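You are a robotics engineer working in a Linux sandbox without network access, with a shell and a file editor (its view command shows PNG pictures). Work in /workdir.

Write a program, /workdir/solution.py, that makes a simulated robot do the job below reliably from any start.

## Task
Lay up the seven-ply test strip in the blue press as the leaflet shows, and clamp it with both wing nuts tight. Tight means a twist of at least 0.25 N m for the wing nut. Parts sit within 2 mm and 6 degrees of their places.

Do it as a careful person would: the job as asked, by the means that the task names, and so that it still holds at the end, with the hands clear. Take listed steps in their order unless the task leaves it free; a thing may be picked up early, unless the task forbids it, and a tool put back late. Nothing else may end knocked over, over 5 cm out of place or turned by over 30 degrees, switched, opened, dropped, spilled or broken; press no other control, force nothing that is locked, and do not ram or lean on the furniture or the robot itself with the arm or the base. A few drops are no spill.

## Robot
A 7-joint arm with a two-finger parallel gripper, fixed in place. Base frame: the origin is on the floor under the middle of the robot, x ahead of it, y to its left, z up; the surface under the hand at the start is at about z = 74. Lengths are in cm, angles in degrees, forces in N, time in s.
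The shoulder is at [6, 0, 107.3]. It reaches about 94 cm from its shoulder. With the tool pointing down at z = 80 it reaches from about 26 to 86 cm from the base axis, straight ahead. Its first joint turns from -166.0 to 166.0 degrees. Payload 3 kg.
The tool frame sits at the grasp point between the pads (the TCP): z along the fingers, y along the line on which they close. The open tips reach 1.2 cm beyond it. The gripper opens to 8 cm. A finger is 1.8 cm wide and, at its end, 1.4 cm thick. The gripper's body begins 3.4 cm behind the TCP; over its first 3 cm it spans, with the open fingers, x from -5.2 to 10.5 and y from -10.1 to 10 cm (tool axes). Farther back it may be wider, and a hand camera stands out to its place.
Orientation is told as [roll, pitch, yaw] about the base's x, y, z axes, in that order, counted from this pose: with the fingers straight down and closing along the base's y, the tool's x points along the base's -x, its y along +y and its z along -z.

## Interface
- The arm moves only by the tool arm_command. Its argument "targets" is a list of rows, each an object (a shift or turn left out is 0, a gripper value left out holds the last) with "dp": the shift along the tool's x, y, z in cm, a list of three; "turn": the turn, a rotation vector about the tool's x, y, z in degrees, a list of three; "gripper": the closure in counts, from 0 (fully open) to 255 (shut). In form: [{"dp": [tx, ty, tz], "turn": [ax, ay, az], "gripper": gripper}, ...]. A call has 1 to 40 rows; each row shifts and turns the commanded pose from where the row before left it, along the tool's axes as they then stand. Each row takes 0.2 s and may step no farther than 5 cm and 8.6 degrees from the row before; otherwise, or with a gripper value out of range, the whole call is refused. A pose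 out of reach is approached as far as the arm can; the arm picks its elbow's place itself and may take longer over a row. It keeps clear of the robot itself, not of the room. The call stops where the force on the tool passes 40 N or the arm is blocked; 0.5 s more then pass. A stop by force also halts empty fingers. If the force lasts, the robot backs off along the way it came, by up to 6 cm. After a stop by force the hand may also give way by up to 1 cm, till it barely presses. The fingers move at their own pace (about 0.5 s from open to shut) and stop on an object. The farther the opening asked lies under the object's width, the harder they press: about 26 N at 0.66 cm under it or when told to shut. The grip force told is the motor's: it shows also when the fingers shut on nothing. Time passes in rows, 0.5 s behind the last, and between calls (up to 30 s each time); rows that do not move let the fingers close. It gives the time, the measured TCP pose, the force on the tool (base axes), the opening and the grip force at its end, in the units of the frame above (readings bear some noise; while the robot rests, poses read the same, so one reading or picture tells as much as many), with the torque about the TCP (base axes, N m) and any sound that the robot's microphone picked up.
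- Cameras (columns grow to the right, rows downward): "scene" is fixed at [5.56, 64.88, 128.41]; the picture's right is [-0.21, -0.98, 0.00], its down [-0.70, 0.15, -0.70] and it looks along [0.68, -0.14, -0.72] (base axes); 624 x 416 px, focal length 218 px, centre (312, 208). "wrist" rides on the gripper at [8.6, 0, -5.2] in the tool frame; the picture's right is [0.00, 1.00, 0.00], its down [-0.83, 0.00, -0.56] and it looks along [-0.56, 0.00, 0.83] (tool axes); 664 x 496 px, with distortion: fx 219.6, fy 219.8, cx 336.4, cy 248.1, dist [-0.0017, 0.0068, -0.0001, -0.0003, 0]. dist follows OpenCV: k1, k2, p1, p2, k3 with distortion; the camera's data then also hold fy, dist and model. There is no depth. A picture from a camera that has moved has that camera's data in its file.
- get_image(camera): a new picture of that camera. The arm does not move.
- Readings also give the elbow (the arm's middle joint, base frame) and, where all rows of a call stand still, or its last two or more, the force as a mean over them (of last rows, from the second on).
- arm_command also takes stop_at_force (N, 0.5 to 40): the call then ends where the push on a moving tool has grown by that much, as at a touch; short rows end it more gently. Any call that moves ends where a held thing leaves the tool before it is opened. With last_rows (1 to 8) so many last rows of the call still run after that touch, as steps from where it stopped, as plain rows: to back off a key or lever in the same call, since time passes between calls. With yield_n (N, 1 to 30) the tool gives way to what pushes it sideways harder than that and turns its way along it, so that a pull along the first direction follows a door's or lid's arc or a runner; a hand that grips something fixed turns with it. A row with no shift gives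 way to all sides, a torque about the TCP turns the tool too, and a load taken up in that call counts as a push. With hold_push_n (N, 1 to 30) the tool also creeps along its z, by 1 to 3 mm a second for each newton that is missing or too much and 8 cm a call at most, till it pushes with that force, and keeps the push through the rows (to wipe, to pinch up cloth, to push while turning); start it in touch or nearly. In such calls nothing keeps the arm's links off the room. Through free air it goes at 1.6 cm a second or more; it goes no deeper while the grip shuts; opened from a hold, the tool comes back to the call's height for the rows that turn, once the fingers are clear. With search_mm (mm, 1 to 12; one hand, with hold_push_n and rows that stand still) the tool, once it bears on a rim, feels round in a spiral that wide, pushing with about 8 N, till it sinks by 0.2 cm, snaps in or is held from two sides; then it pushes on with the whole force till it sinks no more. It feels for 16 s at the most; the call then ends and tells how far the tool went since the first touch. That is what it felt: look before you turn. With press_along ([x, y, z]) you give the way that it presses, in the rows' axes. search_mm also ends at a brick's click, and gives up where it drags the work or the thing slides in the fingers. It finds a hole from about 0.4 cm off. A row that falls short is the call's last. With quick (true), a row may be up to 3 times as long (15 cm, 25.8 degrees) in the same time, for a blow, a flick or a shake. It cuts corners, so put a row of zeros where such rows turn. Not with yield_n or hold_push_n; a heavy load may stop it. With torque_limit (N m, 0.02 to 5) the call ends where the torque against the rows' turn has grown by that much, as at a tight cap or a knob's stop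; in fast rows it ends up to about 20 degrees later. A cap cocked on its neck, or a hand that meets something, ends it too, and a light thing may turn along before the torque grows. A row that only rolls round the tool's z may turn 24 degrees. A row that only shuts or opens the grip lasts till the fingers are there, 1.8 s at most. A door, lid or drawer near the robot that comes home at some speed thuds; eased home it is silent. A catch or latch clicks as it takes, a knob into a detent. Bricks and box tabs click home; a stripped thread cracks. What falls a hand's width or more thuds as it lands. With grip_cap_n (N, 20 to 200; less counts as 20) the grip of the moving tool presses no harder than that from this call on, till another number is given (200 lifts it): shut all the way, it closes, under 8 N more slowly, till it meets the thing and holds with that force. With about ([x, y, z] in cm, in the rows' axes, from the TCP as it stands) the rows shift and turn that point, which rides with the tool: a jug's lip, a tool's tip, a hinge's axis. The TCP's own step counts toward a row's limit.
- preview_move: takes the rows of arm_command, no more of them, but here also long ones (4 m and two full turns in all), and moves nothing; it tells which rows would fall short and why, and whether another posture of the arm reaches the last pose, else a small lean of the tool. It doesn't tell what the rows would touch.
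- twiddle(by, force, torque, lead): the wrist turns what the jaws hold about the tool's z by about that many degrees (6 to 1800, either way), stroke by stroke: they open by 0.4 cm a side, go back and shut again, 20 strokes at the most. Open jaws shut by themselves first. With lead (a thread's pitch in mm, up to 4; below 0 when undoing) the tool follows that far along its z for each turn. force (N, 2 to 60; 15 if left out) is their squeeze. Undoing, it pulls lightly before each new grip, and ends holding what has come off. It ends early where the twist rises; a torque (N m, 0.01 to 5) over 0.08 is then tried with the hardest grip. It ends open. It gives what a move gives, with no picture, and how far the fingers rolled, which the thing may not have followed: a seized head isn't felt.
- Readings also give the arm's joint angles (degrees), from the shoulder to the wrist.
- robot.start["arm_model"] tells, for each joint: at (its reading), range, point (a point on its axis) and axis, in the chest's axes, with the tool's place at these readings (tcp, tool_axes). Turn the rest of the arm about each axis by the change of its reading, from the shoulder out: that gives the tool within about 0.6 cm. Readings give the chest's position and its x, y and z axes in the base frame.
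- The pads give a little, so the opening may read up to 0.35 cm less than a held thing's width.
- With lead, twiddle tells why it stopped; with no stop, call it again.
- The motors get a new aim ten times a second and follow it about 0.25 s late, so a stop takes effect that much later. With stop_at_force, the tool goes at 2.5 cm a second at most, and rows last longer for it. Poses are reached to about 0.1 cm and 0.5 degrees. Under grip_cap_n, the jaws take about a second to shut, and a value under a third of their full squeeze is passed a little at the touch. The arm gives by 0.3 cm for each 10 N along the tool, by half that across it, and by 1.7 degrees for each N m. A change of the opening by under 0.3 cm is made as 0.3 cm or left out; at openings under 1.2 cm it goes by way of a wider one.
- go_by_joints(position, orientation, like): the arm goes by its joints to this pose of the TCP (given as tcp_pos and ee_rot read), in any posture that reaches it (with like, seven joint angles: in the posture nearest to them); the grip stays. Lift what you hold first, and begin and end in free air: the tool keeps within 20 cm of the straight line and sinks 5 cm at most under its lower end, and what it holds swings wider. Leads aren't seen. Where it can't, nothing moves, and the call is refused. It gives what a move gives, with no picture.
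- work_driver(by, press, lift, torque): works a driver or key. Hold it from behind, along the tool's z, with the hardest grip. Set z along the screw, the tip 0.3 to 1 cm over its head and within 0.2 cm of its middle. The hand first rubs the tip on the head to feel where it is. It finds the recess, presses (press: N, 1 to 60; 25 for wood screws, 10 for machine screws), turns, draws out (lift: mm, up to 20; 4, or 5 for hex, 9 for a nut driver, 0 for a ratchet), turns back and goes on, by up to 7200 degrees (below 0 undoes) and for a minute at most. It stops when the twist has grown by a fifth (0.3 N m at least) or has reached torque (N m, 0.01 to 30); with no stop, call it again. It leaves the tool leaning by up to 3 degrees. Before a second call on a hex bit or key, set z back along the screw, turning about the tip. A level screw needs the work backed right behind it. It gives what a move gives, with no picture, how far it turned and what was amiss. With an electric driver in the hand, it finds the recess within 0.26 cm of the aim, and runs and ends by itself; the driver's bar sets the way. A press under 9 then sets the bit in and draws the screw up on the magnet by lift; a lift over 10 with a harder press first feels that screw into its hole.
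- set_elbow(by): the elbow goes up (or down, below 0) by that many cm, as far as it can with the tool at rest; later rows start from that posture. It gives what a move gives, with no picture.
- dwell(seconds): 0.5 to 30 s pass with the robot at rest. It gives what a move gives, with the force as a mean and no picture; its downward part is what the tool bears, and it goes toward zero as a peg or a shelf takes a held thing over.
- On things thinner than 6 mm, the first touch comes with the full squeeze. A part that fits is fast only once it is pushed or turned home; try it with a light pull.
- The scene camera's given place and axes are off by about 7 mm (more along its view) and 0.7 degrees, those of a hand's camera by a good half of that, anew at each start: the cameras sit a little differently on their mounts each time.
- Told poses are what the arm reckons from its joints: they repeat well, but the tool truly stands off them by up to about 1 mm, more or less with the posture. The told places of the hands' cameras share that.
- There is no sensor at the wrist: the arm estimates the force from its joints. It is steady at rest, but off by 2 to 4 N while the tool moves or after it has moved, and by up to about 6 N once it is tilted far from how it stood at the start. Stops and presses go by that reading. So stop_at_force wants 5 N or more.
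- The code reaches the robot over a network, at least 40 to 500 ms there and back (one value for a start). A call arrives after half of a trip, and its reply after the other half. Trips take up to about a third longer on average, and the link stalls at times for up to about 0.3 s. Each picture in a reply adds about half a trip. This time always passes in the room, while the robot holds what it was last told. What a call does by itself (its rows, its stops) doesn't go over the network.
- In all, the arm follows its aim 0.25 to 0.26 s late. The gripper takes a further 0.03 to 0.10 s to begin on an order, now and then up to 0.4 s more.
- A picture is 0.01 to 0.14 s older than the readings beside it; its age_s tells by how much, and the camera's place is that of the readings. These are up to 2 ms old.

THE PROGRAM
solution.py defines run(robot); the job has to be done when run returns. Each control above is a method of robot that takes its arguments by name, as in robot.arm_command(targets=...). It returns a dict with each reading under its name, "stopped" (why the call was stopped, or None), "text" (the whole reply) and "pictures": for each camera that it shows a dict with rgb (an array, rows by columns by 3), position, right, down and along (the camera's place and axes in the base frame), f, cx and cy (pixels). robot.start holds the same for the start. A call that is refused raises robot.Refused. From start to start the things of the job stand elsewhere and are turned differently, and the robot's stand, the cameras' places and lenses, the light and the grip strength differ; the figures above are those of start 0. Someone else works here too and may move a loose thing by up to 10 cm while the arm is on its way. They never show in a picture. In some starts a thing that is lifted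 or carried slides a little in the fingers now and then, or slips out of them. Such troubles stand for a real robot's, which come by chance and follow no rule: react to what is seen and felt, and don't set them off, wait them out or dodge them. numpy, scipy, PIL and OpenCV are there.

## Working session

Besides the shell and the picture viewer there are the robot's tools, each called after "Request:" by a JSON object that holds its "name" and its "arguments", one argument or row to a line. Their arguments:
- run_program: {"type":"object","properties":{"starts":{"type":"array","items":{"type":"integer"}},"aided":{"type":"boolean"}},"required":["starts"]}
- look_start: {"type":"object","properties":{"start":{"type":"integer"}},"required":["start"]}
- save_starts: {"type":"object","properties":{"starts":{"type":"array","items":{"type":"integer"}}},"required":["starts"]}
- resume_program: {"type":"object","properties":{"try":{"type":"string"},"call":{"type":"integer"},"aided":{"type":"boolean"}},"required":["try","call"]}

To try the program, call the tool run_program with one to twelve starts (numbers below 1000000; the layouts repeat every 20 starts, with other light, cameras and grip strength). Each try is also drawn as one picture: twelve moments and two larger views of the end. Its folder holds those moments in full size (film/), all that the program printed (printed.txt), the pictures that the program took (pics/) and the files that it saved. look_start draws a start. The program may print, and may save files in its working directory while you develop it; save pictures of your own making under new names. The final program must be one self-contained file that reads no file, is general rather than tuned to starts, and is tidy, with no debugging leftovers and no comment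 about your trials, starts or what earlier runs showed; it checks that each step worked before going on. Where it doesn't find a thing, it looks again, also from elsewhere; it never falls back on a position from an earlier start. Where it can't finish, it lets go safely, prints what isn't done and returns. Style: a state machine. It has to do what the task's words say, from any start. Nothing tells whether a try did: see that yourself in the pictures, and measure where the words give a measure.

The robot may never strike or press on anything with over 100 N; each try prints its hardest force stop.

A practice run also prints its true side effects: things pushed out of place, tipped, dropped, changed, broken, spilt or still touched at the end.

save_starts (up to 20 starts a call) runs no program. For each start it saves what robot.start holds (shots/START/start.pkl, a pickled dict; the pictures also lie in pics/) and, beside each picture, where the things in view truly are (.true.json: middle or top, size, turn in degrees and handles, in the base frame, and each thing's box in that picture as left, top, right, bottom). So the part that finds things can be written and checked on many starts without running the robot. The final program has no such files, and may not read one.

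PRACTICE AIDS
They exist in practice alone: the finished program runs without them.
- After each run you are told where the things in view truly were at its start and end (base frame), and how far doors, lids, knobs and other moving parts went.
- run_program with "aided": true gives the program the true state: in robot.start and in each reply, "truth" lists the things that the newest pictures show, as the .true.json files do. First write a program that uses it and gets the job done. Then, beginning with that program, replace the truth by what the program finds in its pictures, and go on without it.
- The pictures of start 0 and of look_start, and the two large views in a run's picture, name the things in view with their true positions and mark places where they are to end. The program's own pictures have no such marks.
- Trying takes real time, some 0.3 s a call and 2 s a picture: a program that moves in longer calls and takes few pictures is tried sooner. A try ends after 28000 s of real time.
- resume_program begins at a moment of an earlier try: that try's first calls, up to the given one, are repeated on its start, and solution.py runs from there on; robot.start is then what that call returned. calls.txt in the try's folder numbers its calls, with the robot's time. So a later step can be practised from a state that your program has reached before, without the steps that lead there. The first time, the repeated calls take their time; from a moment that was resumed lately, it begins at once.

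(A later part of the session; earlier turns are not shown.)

View /workdir/v/m.png

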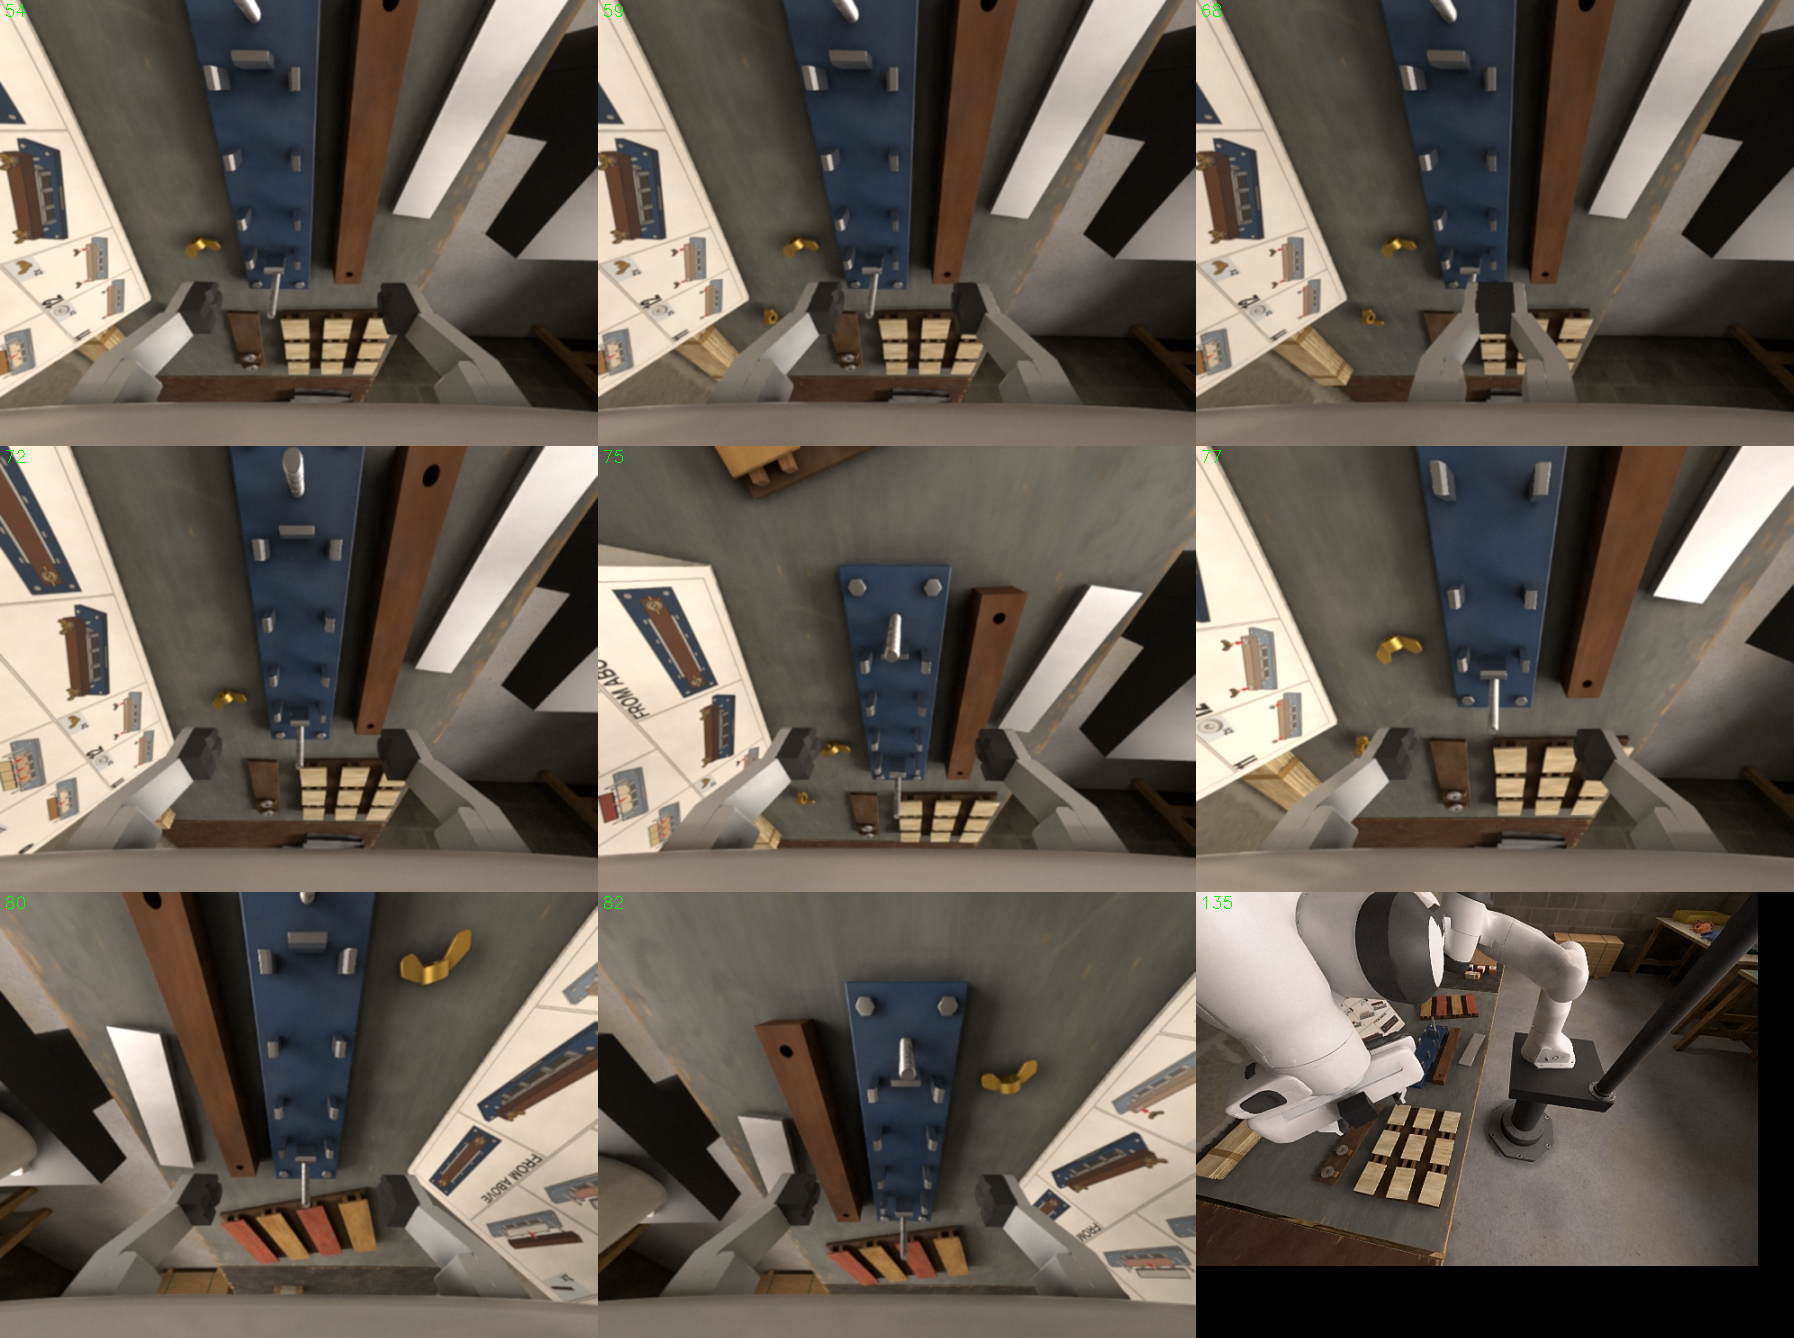

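```bash
cd /workdir; cat > base.py <<'EOF'
import numpy as np, cv2, pickle
from scipy.spatial.transform import Rotation as Rot
R0=np.diag([-1.,1.,-1.])
def rot(r,p,y): return Rot.from_euler('xyz',[r,p,y],degrees=True).as_matrix()@R0
def eul(R): return Rot.from_matrix(R@R0).as_euler('xyz',degrees=True)
def rv2m(v): return cv2.Rodrigues(np.radians(np.asarray(v,float)))[0]
def m2rv(M): return Rot.from_matrix(M).as_rotvec(degrees=True)
class Kin:
    def __init__(s,st):
        m=st['arm_model']; s.at=np.array(m['at']); s.rng=np.array(m['range']); c=np.array(st['chest position'])
        s.pt=np.array(m['point'])+c; s.ax=np.array(m['axis']); s.ax/=np.linalg.norm(s.ax,axis=1)[:,None]
        s.tcp=np.array(m['tcp'])+c; s.R=np.array(m['tool_axes']).T
    def fk(s,q):
        R=np.eye(3);t=np.zeros(3);P=[];A=[]
        for i in range(7):
            P.append(R@s.pt[i]+t);A.append(R@s.ax[i])
            M=rv2m(s.ax[i]*(q[i]-s.at[i])); t=R@(s.pt[i]-M@s.pt[i])+t; R=R@M
        return R@s.tcp+t,R@s.R,np.array(P),np.array(A)
    def ik(s,p,R):
        az=np.degrees(np.arctan2(p[1],p[0]-6)); yaw=eul(R)[2]
        q=np.array([az,15,0,120,0,50,(az-yaw+225)%360-225.])
        free=[0,1,3,4,5,6]
        for _ in range(60):
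            pp,RR,P,A=s.fk(q); e=np.r_[p-pp,np.radians(m2rv(R@RR.T))*30]
            if np.linalg.norm(e)<0.005: return q
            J=np.vstack([np.cross(A,pp-P).T,A.T*30])[:,free]
            d=np.degrees(np.linalg.solve(J.T@J+np.eye(6)*2,J.T@e)); q[free]+=d*min(1,20/abs(d).max())
        return None
class Arm:
    def __init__(s,robot):
        s.r=robot; s.k=Kin(robot.start); s.take(robot.start); s.sync()
    def take(s,o):
        s.o=o; s.mp=np.array(o['tcp_pos'],float); s.mR=rot(*o['ee_rot']); return o
    def sync(s): s.p=s.mp.copy(); s.R=s.mR.copy()
    def rows(s,p,R,step=4.5,astep=8.,grip=None):
        rv=m2rv(s.R.T@R); d=np.array(p,float)-s.p
        n=int(max(1,np.ceil(np.linalg.norm(d)/step),np.ceil(np.linalg.norm(rv)/astep)))
        out=[];Rk=s.R
        for i in range(n):
            row={'dp':(Rk.T@d/n).tolist(),'turn':(rv/n).tolist()}
            if grip is not None: row['gripper']=int(grip)
            out.append(row); Rk=Rk@rv2m(rv/n)
        return out
    def rep(s,tag,p,R):
        o=s.o; print(tag,np.round(p,2),'err',np.round(s.mp-p,2),np.round(m2rv(s.mR@R.T),2),o['stopped'],o['wrist_force'],o['gripper_width'],o['time_s'],o['joint angles'])
    def go(s,p,R=None,step=4.5,astep=8.,grip=None,**kw):
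        R=s.R if R is None else R; p=np.array(p,float)
        rows=s.rows(p,R,step,astep,grip)
        for i in range(0,len(rows),40):
            o=s.take(s.r.arm_command(targets=rows[i:i+40],**kw))
            if o['stopped']: break
        s.rep('go',p,R); s.p=p;s.R=R
        if o['stopped'] or np.linalg.norm(s.mp-p)>0.4: s.sync()
        return o
    def jgo(s,p,R):
        p=np.array(p,float); q=s.k.ik(p,R); print('ik',None if q is None else np.round(q,1))
        o=s.take(s.r.go_by_joints(position=p.tolist(),orientation=eul(R).tolist(),like=q.tolist())); s.rep('jgo',p,R); s.p=p;s.R=R; return o
    def pic(s,c='wrist'): return s.r.get_image(camera=c)['pictures'][c]
EOF
cat > ex3.py <<'EOF'
def run(robot):
    np.set_printoptions(precision=3,suppress=True,linewidth=200)
    a=Arm(robot)
    C=np.array([8.6,0,-5.13])
    o=a.jgo([53,8,92],rot(0,0,90)); print(o['text'])
    def settle(p,R,w,wa):
        e=p-a.mp; r=m2rv(a.mR.T@R)
        rows=[{'dp':(a.R.T@e+[0,0,-w]).tolist(),'turn':(r+[0,0,wa]).tolist()},{'dp':[0,0,w],'turn':[0,0,-wa]}]
        a.take(robot.arm_command(targets=rows)); a.rep('  settle',p,R)
    for w,wa,t in ((0.25,1.2,[55,12,91]),(0.25,0,[52,3,93]),(0.5,2,[55,12,91]),(0.25,1.2,[52,3,93])):
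        t=np.array(t,float); R=rot(0,0,90)
        a.go(t,R)
        for k in range(4): settle(t,R,w,wa)
    def look(cam,r):
        R=rot(*r); a.jgo(np.array(cam)-R@C,R); a.pic()
    for cam,r in (([53,8,96],(0,0,90)),([53,8,96],(0,0,-85)),([42,8,97],(0,0,0)),([42,-4,94],(0,0,0)),([42,20,94],(0,0,0)),([36,8,90],(0,-20,0)),([36,-4,89],(0,-25,0)),([36,20,89],(0,-25,0)),([52,8,104],(0,30,0)),([53,8,98],(0,0,45)),([53,8,98],(0,0,-45))):
        look(cam,r)
    a.jgo([55,15,97],rot(0,0,0))
    for cam,r in (([56,19,92],(0,0,0)),([64,12,89],(0,0,90)),([64,19,94],(0,25,0)),([63,28,92],(0,0,-80))):
        look(cam,r)
    a.go(a.p+[0,0,8])
    for cam,r in (([53,53,88],(0,0,0)),([57,45,88],(0,0,60)),([44,54,88],(0,-20,0)),([42,48,98],(0,0,45)),([42,48,98],(0,0,135)),([42,48,98],(0,0,-45))):
        look(cam,r)
    for r in ((0,0,-12),(0,0,78),(0,0,168),(0,45,78),(0,45,-12)):
        a.jgo([42,56,98],rot(*r)); a.pic('scene')
EOF
cat base.py ex3.py > solution.py
```

```text
(no output)
```

Request:
{"name": "run_program", "arguments": {
  "starts": [5,25,45]
}}

```text
start 5: the program crashed; ended at 98 s after 71 calls; force stops 0; side effects: none; picture: runs/004_start5/film.png
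truly, at the start (base frame, cm): face veneer middle [41.6, -32.9, 75.9], turned -74.0 degrees; crossband middle [33.8, 57.6, 76.0], turned -91.0 degrees; crossband middle [34.1, 48.4, 76.0], turned -89.0 degrees; crossband middle [34.3, 39.2, 76.0], turned -90.0 degrees; core veneer middle [49.4, -30.4, 75.9], turned -72.0 degrees; crossband middle [42.1, 57.8, 76.0], turned -86.0 degrees; crossband middle [42.4, 48.6, 76.0], turned -88.0 degrees; crossband middle [42.6, 39.4, 76.0], turned -88.0 degrees; core veneer middle [65.1, -25.7, 75.9], turned -73.0 degrees; crossband middle [50.4, 58.0, 76.0], turned -91.0 degrees; crossband middle [50.7, 48.8, 76.0], turned -90.0 degrees; crossband middle [50.9, 39.6, 76.0], turned -87.0 degrees; face veneer middle [57.2, -27.8, 75.9], turned -73.0 degrees; pressure plate middle [34.0, 3.0, 74.5], turned -98.0 degrees; clamp beam middle [43.3, 8.5, 75.5], turned -88.0 degrees; thick washer middle [62.4, 58.7, 75.8], turned -93.0 degrees
truly, at the end (base frame, cm): crossband middle [33.8, 57.6, 76.0], turned -91.0 degrees; crossband middle [34.1, 48.4, 76.0], turned -89.0 degrees; crossband middle [34.3, 39.2, 76.0], turned -90.0 degrees; crossband middle [42.1, 57.8, 76.0], turned -86.0 degrees; crossband middle [42.4, 48.6, 76.0], turned -88.0 degrees; crossband middle [42.6, 39.4, 76.0], turned -88.0 degrees; crossband middle [50.4, 58.0, 76.0], turned -91.0 degrees; crossband middle [50.7, 48.8, 76.0], turned -90.0 degrees; crossband middle [50.9, 39.6, 76.0], turned -87.0 degrees; pressure plate middle [34.0, 3.0, 74.5], turned -98.0 degrees; clamp beam middle [43.3, 8.5, 75.5], turned -88.0 degrees; wide stick board middle [42.4, 48.6, 74.9], turned -88.0 degrees; nut board middle [61.9, 48.8, 74.8], turned -93.0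 degrees

go [64.49 19.53 94.87] err [-0.04 -0.01 -0.01] [-0.23  0.16  0.1 ] None [-1.8, 0.9, -0.6] 8.0 70.2 [19.5, 19.6, -1.0, 111.0, 0.2, 49.6, 98.3]
ik [43.6 57.8  0.  64.5  0.  57.7 43.6]
jgo [61.6  53.   82.87] err [-0.02 -0.01  0.01] [-0.3  0.1 -0.1] None [-0.8, 0.9, 1.0] 8.0 72.5 [43.5, 58.0, 0.3, 64.0, -0.4, 58.2, 43.9]
ik [ 43.5  56.3   0.   67.3   0.   56.4 -16.5]
jgo [61.3  52.45 82.87] err [0.03 0.03 0.02] [-0.04  0.14  0.1 ] None [-1.7, 1.3, 0.4] 8.0 75.2 [43.6, 56.5, -0.2, 66.9, 0.3, 56.6, -16.8]
ik [ 50.1  40.1   0.   95.4 -27.5  34.6  71.6]
jgo [53.84 54.   86.12] err [0.02 0.03 0.03] [ 0.  -0.1  0. ] None [-0.9, -0.3, 0.1] 8.0 78.4 [50.8, 40.0, -0.7, 95.4, -26.9, 34.4, 71.3]
ik [52.1 32.3  0.  93.9  0.  53.8  7.1]
jgo [48.08 54.08 92.87] err [-0.03  0.01  0.02] [ 0.07 -0.21 -0.1 ] None [0.1, 0.1, 1.0] 8.0 81.1 [51.1, 32.2, 1.3, 94.0, -1.0, 53.6, 7.8]
ik [ 61.   21.5   0.  111.4   0.   47.1 -74. ]
jgo [35.92 54.08 92.87] err [-0.01 -0.   -0.01] [ 0.07  0.21 -0.1 ] None [-1.1, 0.2, 1.3] 8.0 84.2 [58.5, 21.5, 2.7, 111.4, -1.0, 47.1, -73.2]
ik [ 44.9  17.9   0.  117.    0.   45.1  89.9]
jgo [48.08 41.92 92.87] err [-0.02  0.   -0.03] [ 0.   -0.14  0.1 ] None [-1.1, -0.7, -0.6] 8.0 89.2 [46.5, 17.9, -1.6, 117.1, 0.5, 45.0, 89.4]
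ik [57.3 25.3  0.  97.2  0.  57.5 69.3]
jgo [42. 56. 98.] err [-0.03  0.03  0.  ] [0.04 0.2  0.4 ] None [-0.2, 1.1, 0.4] 8.0 90.9 [56.3, 25.4, 1.0, 97.0, -0.4, 57.7, 69.1]
ik [ 57.3  25.3   0.   97.2   0.   57.5 -20.7]
jgo [42. 56. 98.] err [-0.05 -0.02 -0.01] [ 0.02  0.1  -0.  ] None [-1.3, -0.2, 0.2] 8.0 94.2 [54.2, 25.3, 3.5, 97.3, -1.7, 57.5, -19.7]
ik [  57.3   25.3    0.    97.2    0.    57.5 -110.7]
jgo [42. 56. 98.] err [-0.02  0.02  0.04] [ 0.08 -0.12  0.2 ] None [-1.3, 0.1, 0.9] 8.0 97.5 [54.9, 25.2, 2.8, 97.3, -1.5, 57.4, -110.1]
ik None
Traceback (most recent call last):
  File "solution.py", line 83, in run
    a.jgo([42,56,98],rot(*r)); a.pic('scene')
    ~~~~~^^^^^^^^^^^^^^^^^^^^
  File "solution.py", line 57, in jgo
    o=s.take(s.r.go_by_joints(position=p.tolist(),orientation=eul(R).tolist(),like=q.tolist())); s.rep('jgo',p,R); s.p=p;s.R=R; return o
                                                                                   ^^^^^^^^
AttributeError: 'NoneType' object has no attribute 'tolist'

start 25: the program crashed; ended at 95 s after 71 calls; force stops 0; side effects: none; picture: runs/004_start25/film.png
truly, at the start (base frame, cm): face veneer middle [41.6, -32.9, 75.9], turned -74.0 degrees; crossband middle [33.8, 57.6, 76.0], turned -91.0 degrees; crossband middle [34.1, 48.4, 76.0], turned -89.0 degrees; crossband middle [34.3, 39.2, 76.0], turned -90.0 degrees; core veneer middle [49.4, -30.4, 75.9], turned -72.0 degrees; crossband middle [42.1, 57.8, 76.0], turned -86.0 degrees; crossband middle [42.4, 48.6, 76.0], turned -88.0 degrees; crossband middle [42.6, 39.4, 76.0], turned -88.0 degrees; core veneer middle [65.1, -25.7, 75.9], turned -73.0 degrees; crossband middle [50.4, 58.0, 76.0], turned -91.0 degrees; crossband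 middle [50.7, 48.8, 76.0], turned -90.0 degrees; crossband middle [50.9, 39.6, 76.0], turned -87.0 degrees; face veneer middle [57.2, -27.8, 75.9], turned -73.0 degrees; pressure plate middle [34.0, 3.0, 74.5], turned -98.0 degrees; clamp beam middle [43.3, 8.5, 75.5], turned -88.0 degrees; thick washer middle [62.4, 58.7, 75.8], turned -93.0 degrees
truly, at the end (base frame, cm): face veneer middle [41.6, -32.9, 75.9], turned -74.0 degrees; crossband middle [33.8, 57.6, 76.0], turned -91.0 degrees; crossband middle [34.1, 48.4, 76.0], turned -89.0 degrees; crossband middle [34.3, 39.2, 76.0], turned -90.0 degrees; core veneer middle [49.4, -30.4, 75.9], turned -72.0 degrees; crossband middle [42.1, 57.8, 76.0], turned -86.0 degrees; crossband middle [42.4, 48.6, 76.0], turned -88.0 degrees; crossband middle [42.6, 39.4, 76.0], turned -88.0 degrees; core veneer middle [65.1, -25.7, 75.9], turned -73.0 degrees; crossband middle [50.4, 58.0, 76.0], turned -91.0 degrees; crossband middle [50.7, 48.8, 76.0], turned -90.0 degrees; crossband middle [50.9, 39.6, 76.0], turned -87.0 degrees; face veneer middle [57.2, -27.8, 75.9], turned -73.0 degrees; pressure plate middle [34.0, 3.0, 74.5], turned -98.0 degrees; clamp beam middle [43.3, 8.5, 75.5], turned -88.0 degrees; wing nut middle [64.5, 18.9, 75.0], turned -160.0 degrees
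]
go [64.49 19.53 94.87] err [ 0.04 -0.01  0.  ] [-0.1  -0.02  0.  ] None [0.8, -0.2, -1.0] 8.01 68.5 [19.2, 19.6, -0.8, 111.1, 0.2, 49.3, 98.3]
ik [43.6 57.9  0.  64.4 -0.  57.7 43.6]
jgo [61.6  53.   82.87] err [0.01 0.04 0.  ] [-0.   0.1  0.1] None [-1.0, -2.1, 1.7] 8.01 70.7 [43.1, 58.0, 0.8, 64.1, -0.7, 58.0, 43.8]
ik [ 43.5  56.3   0.   67.3  -0.   56.4 -16.5]
jgo [61.3  52.45 82.87] err [-0.01  0.02  0.01] [-0.05 -0.09  0.  ] None [-2.6, -0.3, 0.9] 8.01 73.2 [43.7, 56.3, -0.3, 67.3, 0.2, 56.4, -16.6]
ik [ 50.1  40.    0.   95.3 -27.5  34.6  71.6]
jgo [53.84 54.   86.12] err [ 0.02 -0.01 -0.02] [-0.28 -0.2  -0.  ] None [-0.9, -3.0, 1.9] 8.01 76.3 [50.8, 40.1, -0.7, 95.3, -27.2, 34.6, 71.4]
ik [52.1 32.3  0.  93.9 -0.  53.8  7.1]
jgo [48.08 54.08 92.87] err [0.03 0.06 0.04] [ 0.07 -0.07 -0.  ] None [-1.3, -0.5, 1.0] 8.01 78.8 [51.1, 32.3, 1.2, 93.8, -0.8, 53.7, 7.6]
ik [ 61.   21.5   0.  111.4  -0.   47.1 -74. ]
jgo [35.92 54.08 92.87] err [ 0.01  0.07 -0.01] [0.07 0.07 0.  ] None [-0.4, 0.8, 0.2] 8.01 81.8 [59.0, 21.6, 2.2, 111.3, -1.0, 47.1, -73.3]
ik [ 44.9  17.9   0.  117.   -0.   45.1  89.9]
jgo [48.08 41.92 92.87] err [ 0.02  0.03 -0.01] [0.28 0.   0.2 ] None [0.5, -0.3, 0.6] 8.01 86.7 [46.6, 17.9, -1.9, 117.1, 1.1, 44.8, 88.9]
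ik [57.2 25.3  0.  97.2 -0.  57.6 69.3]
jgo [42. 56. 98.] err [-0.03  0.04  0.03] [0.22 0.06 0.2 ] None [-0.3, 0.2, 0.9] 8.01 88.5 [56.5, 25.2, 0.9, 97.3, -0.3, 57.4, 69.3]
ik [ 57.2  25.2   0.   97.2  -0.   57.5 -20.7]
jgo [42. 56. 98.] err [0.   0.   0.02] [ 0.04  0.2  -0.1 ] None [-1.6, 0.9, 0.1] 8.01 91.7 [54.6, 25.3, 3.0, 97.1, -1.4, 57.7, -19.9]
ik [  57.2   25.2    0.    97.2   -0.    57.6 -110.8]
jgo [42. 56. 98.] err [0.03 0.   0.01] [0.12 0.08 0.2 ] None [-2.7, 1.1, 1.2] 8.01 94.8 [54.7, 25.3, 2.9, 97.2, -1.3, 57.5, -110.2]
ik None
Traceback (most recent call last):
  File "solution.py", line 83, in run
    a.jgo([42,56,98],rot(*r)); a.pic('scene')
    ~~~~~^^^^^^^^^^^^^^^^^^^^
  File "solution.py", line 57, in jgo
    o=s.take(s.r.go_by_joints(position=p.tolist(),orientation=eul(R).tolist(),like=q.tolist())); s.rep('jgo',p,R); s.p=p;s.R=R; return o
                                                                                   ^^^^^^^^
AttributeError: 'NoneType' object has no attribute 'tolist'

start 45: the program crashed; ended at 92 s after 71 calls; force stops 0; side effects: none; picture: runs/004_start45/film.png
truly, at the start (base frame, cm): face veneer middle [41.6, -32.9, 75.9], turned -74.0 degrees; crossband middle [33.8, 57.6, 76.0], turned -91.0 degrees; crossband middle [34.1, 48.4, 76.0], turned -89.0 degrees; crossband middle [34.3, 39.2, 76.0], turned -90.0 degrees; core veneer middle [49.4, -30.4, 75.9], turned -72.0 degrees; crossband middle [42.1, 57.8, 76.0], turned -86.0 degrees; crossband middle [42.4, 48.6, 76.0], turned -88.0 degrees; crossband middle [42.6, 39.4, 76.0], turned -88.0 degrees; core veneer middle [65.1, -25.7, 75.9], turned -73.0 degrees; crossband middle [50.4, 58.0, 76.0], turned -91.0 degrees; crossband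 middle [50.7, 48.8, 76.0], turned -90.0 degrees; crossband middle [50.9, 39.6, 76.0], turned -87.0 degrees; face veneer middle [57.2, -27.8, 75.9], turned -73.0 degrees; pressure plate middle [34.0, 3.0, 74.5], turned -98.0 degrees; clamp beam middle [43.3, 8.5, 75.5], turned -88.0 degrees; thick washer middle [62.4, 58.7, 75.8], turned -93.0 degrees
truly, at the end (base frame, cm): face veneer middle [41.6, -32.9, 75.9], turned -74.0 degrees; crossband middle [33.8, 57.6, 76.0], turned -91.0 degrees; crossband middle [34.1, 48.4, 76.0], turned -89.0 degrees; crossband middle [34.3, 39.2, 76.0], turned -90.0 degrees; core veneer middle [49.4, -30.4, 75.9], turned -72.0 degrees; crossband middle [42.1, 57.8, 76.0], turned -86.0 degrees; crossband middle [42.4, 48.6, 76.0], turned -88.0 degrees; crossband middle [42.6, 39.4, 76.0], turned -88.0 degrees; core veneer middle [65.1, -25.7, 75.9], turned -73.0 degrees; crossband middle [50.4, 58.0, 76.0], turned -91.0 degrees; crossband middle [50.7, 48.8, 76.0], turned -90.0 degrees; crossband middle [50.9, 39.6, 76.0], turned -87.0 degrees; face veneer middle [57.2, -27.8, 75.9], turned -73.0 degrees; pressure plate middle [34.0, 3.0, 74.5], turned -98.0 degrees; clamp beam middle [43.3, 8.5, 75.5], turned -88.0 degrees; wide stick board middle [42.4, 48.6, 74.9], turned -88.0 degrees
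9 19.53 94.87] err [-0.05 -0.   -0.07] [-0.1  -0.02  0.1 ] None [-0.4, 0.0, -0.3] 7.99 64.2 [19.7, 19.5, -1.3, 111.2, 0.4, 49.3, 98.2]
ik [43.6 57.8  0.  64.5 -0.  57.7 43.6]
jgo [61.6  53.   82.87] err [ 0.07 -0.01  0.01] [ 0.1 -0.1 -0.1] None [0.0, -0.3, 0.7] 7.99 67.0 [43.5, 57.8, 0.1, 64.5, -0.1, 57.5, 43.8]
ik [ 43.5  56.3   0.   67.4  -0.   56.4 -16.5]
jgo [61.3  52.45 82.87] err [-0.03 -0.01 -0.04] [-0.1  -0.17  0.1 ] None [0.7, 0.4, 1.6] 7.99 70.0 [43.0, 56.3, 0.8, 67.4, -1.0, 56.3, -16.1]
ik [ 50.1  40.    0.   95.4 -27.5  34.6  71.6]
jgo [53.84 54.   86.12] err [-0.01  0.06  0.03] [ 0.  -0.1  0.1] None [-0.2, 0.2, 0.3] 7.99 73.0 [50.7, 40.1, -0.6, 95.3, -27.1, 34.5, 71.3]
ik [52.1 32.3  0.  93.9 -0.  53.8  7.1]
jgo [48.08 54.08 92.87] err [ 0.02  0.02 -0.02] [ 0.07 -0.07 -0.2 ] None [0.4, -1.0, 0.7] 7.99 75.3 [51.4, 32.4, 0.8, 93.9, -0.5, 53.7, 7.6]
ik [ 61.1  21.5   0.  111.4  -0.   47.1 -73.9]
jgo [35.92 54.08 92.87] err [-0.03 -0.   -0.03] [ 0.   0.  -0.1] None [0.2, 0.1, 0.4] 7.99 78.1 [58.2, 21.6, 3.0, 111.4, -1.5, 47.1, -72.9]
ik [ 44.9  17.9   0.  117.   -0.   45.1  89.9]
jgo [48.08 41.92 92.87] err [-0.02  0.04  0.04] [ 0.07 -0.21  0.2 ] None [-0.6, 0.5, 0.1] 7.99 82.8 [45.7, 17.8, -0.8, 117.1, 0.3, 44.9, 89.5]
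ik [57.3 25.3  0.  97.2 -0.  57.5 69.3]
jgo [42. 56. 98.] err [ 0.03 -0.07  0.03] [-0.08  0.12 -0.1 ] None [0.2, 0.7, 0.3] 7.99 85.0 [56.2, 25.3, 1.2, 97.2, -0.5, 57.7, 69.6]
ik [ 57.3  25.2   0.   97.2  -0.   57.5 -20.7]
jgo [42. 56. 98.] err [-0.06  0.02  0.03] [ 0.2  -0.04  0.  ] None [0.3, 0.1, 0.9] 7.99 88.7 [55.1, 25.2, 2.5, 97.4, -1.2, 57.3, -19.9]
ik [  57.3   25.2    0.    97.2   -0.    57.5 -110.7]
jgo [42. 56. 98.] err [-0.06  0.   -0.02] [-0.18  0.14  0.3 ] None [0.7, -0.5, 1.0] 7.99 91.7 [54.8, 25.4, 2.9, 97.1, -1.4, 57.8, -110.1]
ik None
Traceback (most recent call last):
  File "solution.py", line 83, in run
    a.jgo([42,56,98],rot(*r)); a.pic('scene')
    ~~~~~^^^^^^^^^^^^^^^^^^^^
  File "solution.py", line 57, in jgo
    o=s.take(s.r.go_by_joints(position=p.tolist(),orientation=eul(R).tolist(),like=q.tolist())); s.rep('jgo',p,R); s.p=p;s.R=R; return o
                                                                                   ^^^^^^^^
AttributeError: 'NoneType' object has no attribute 'tolist'
```

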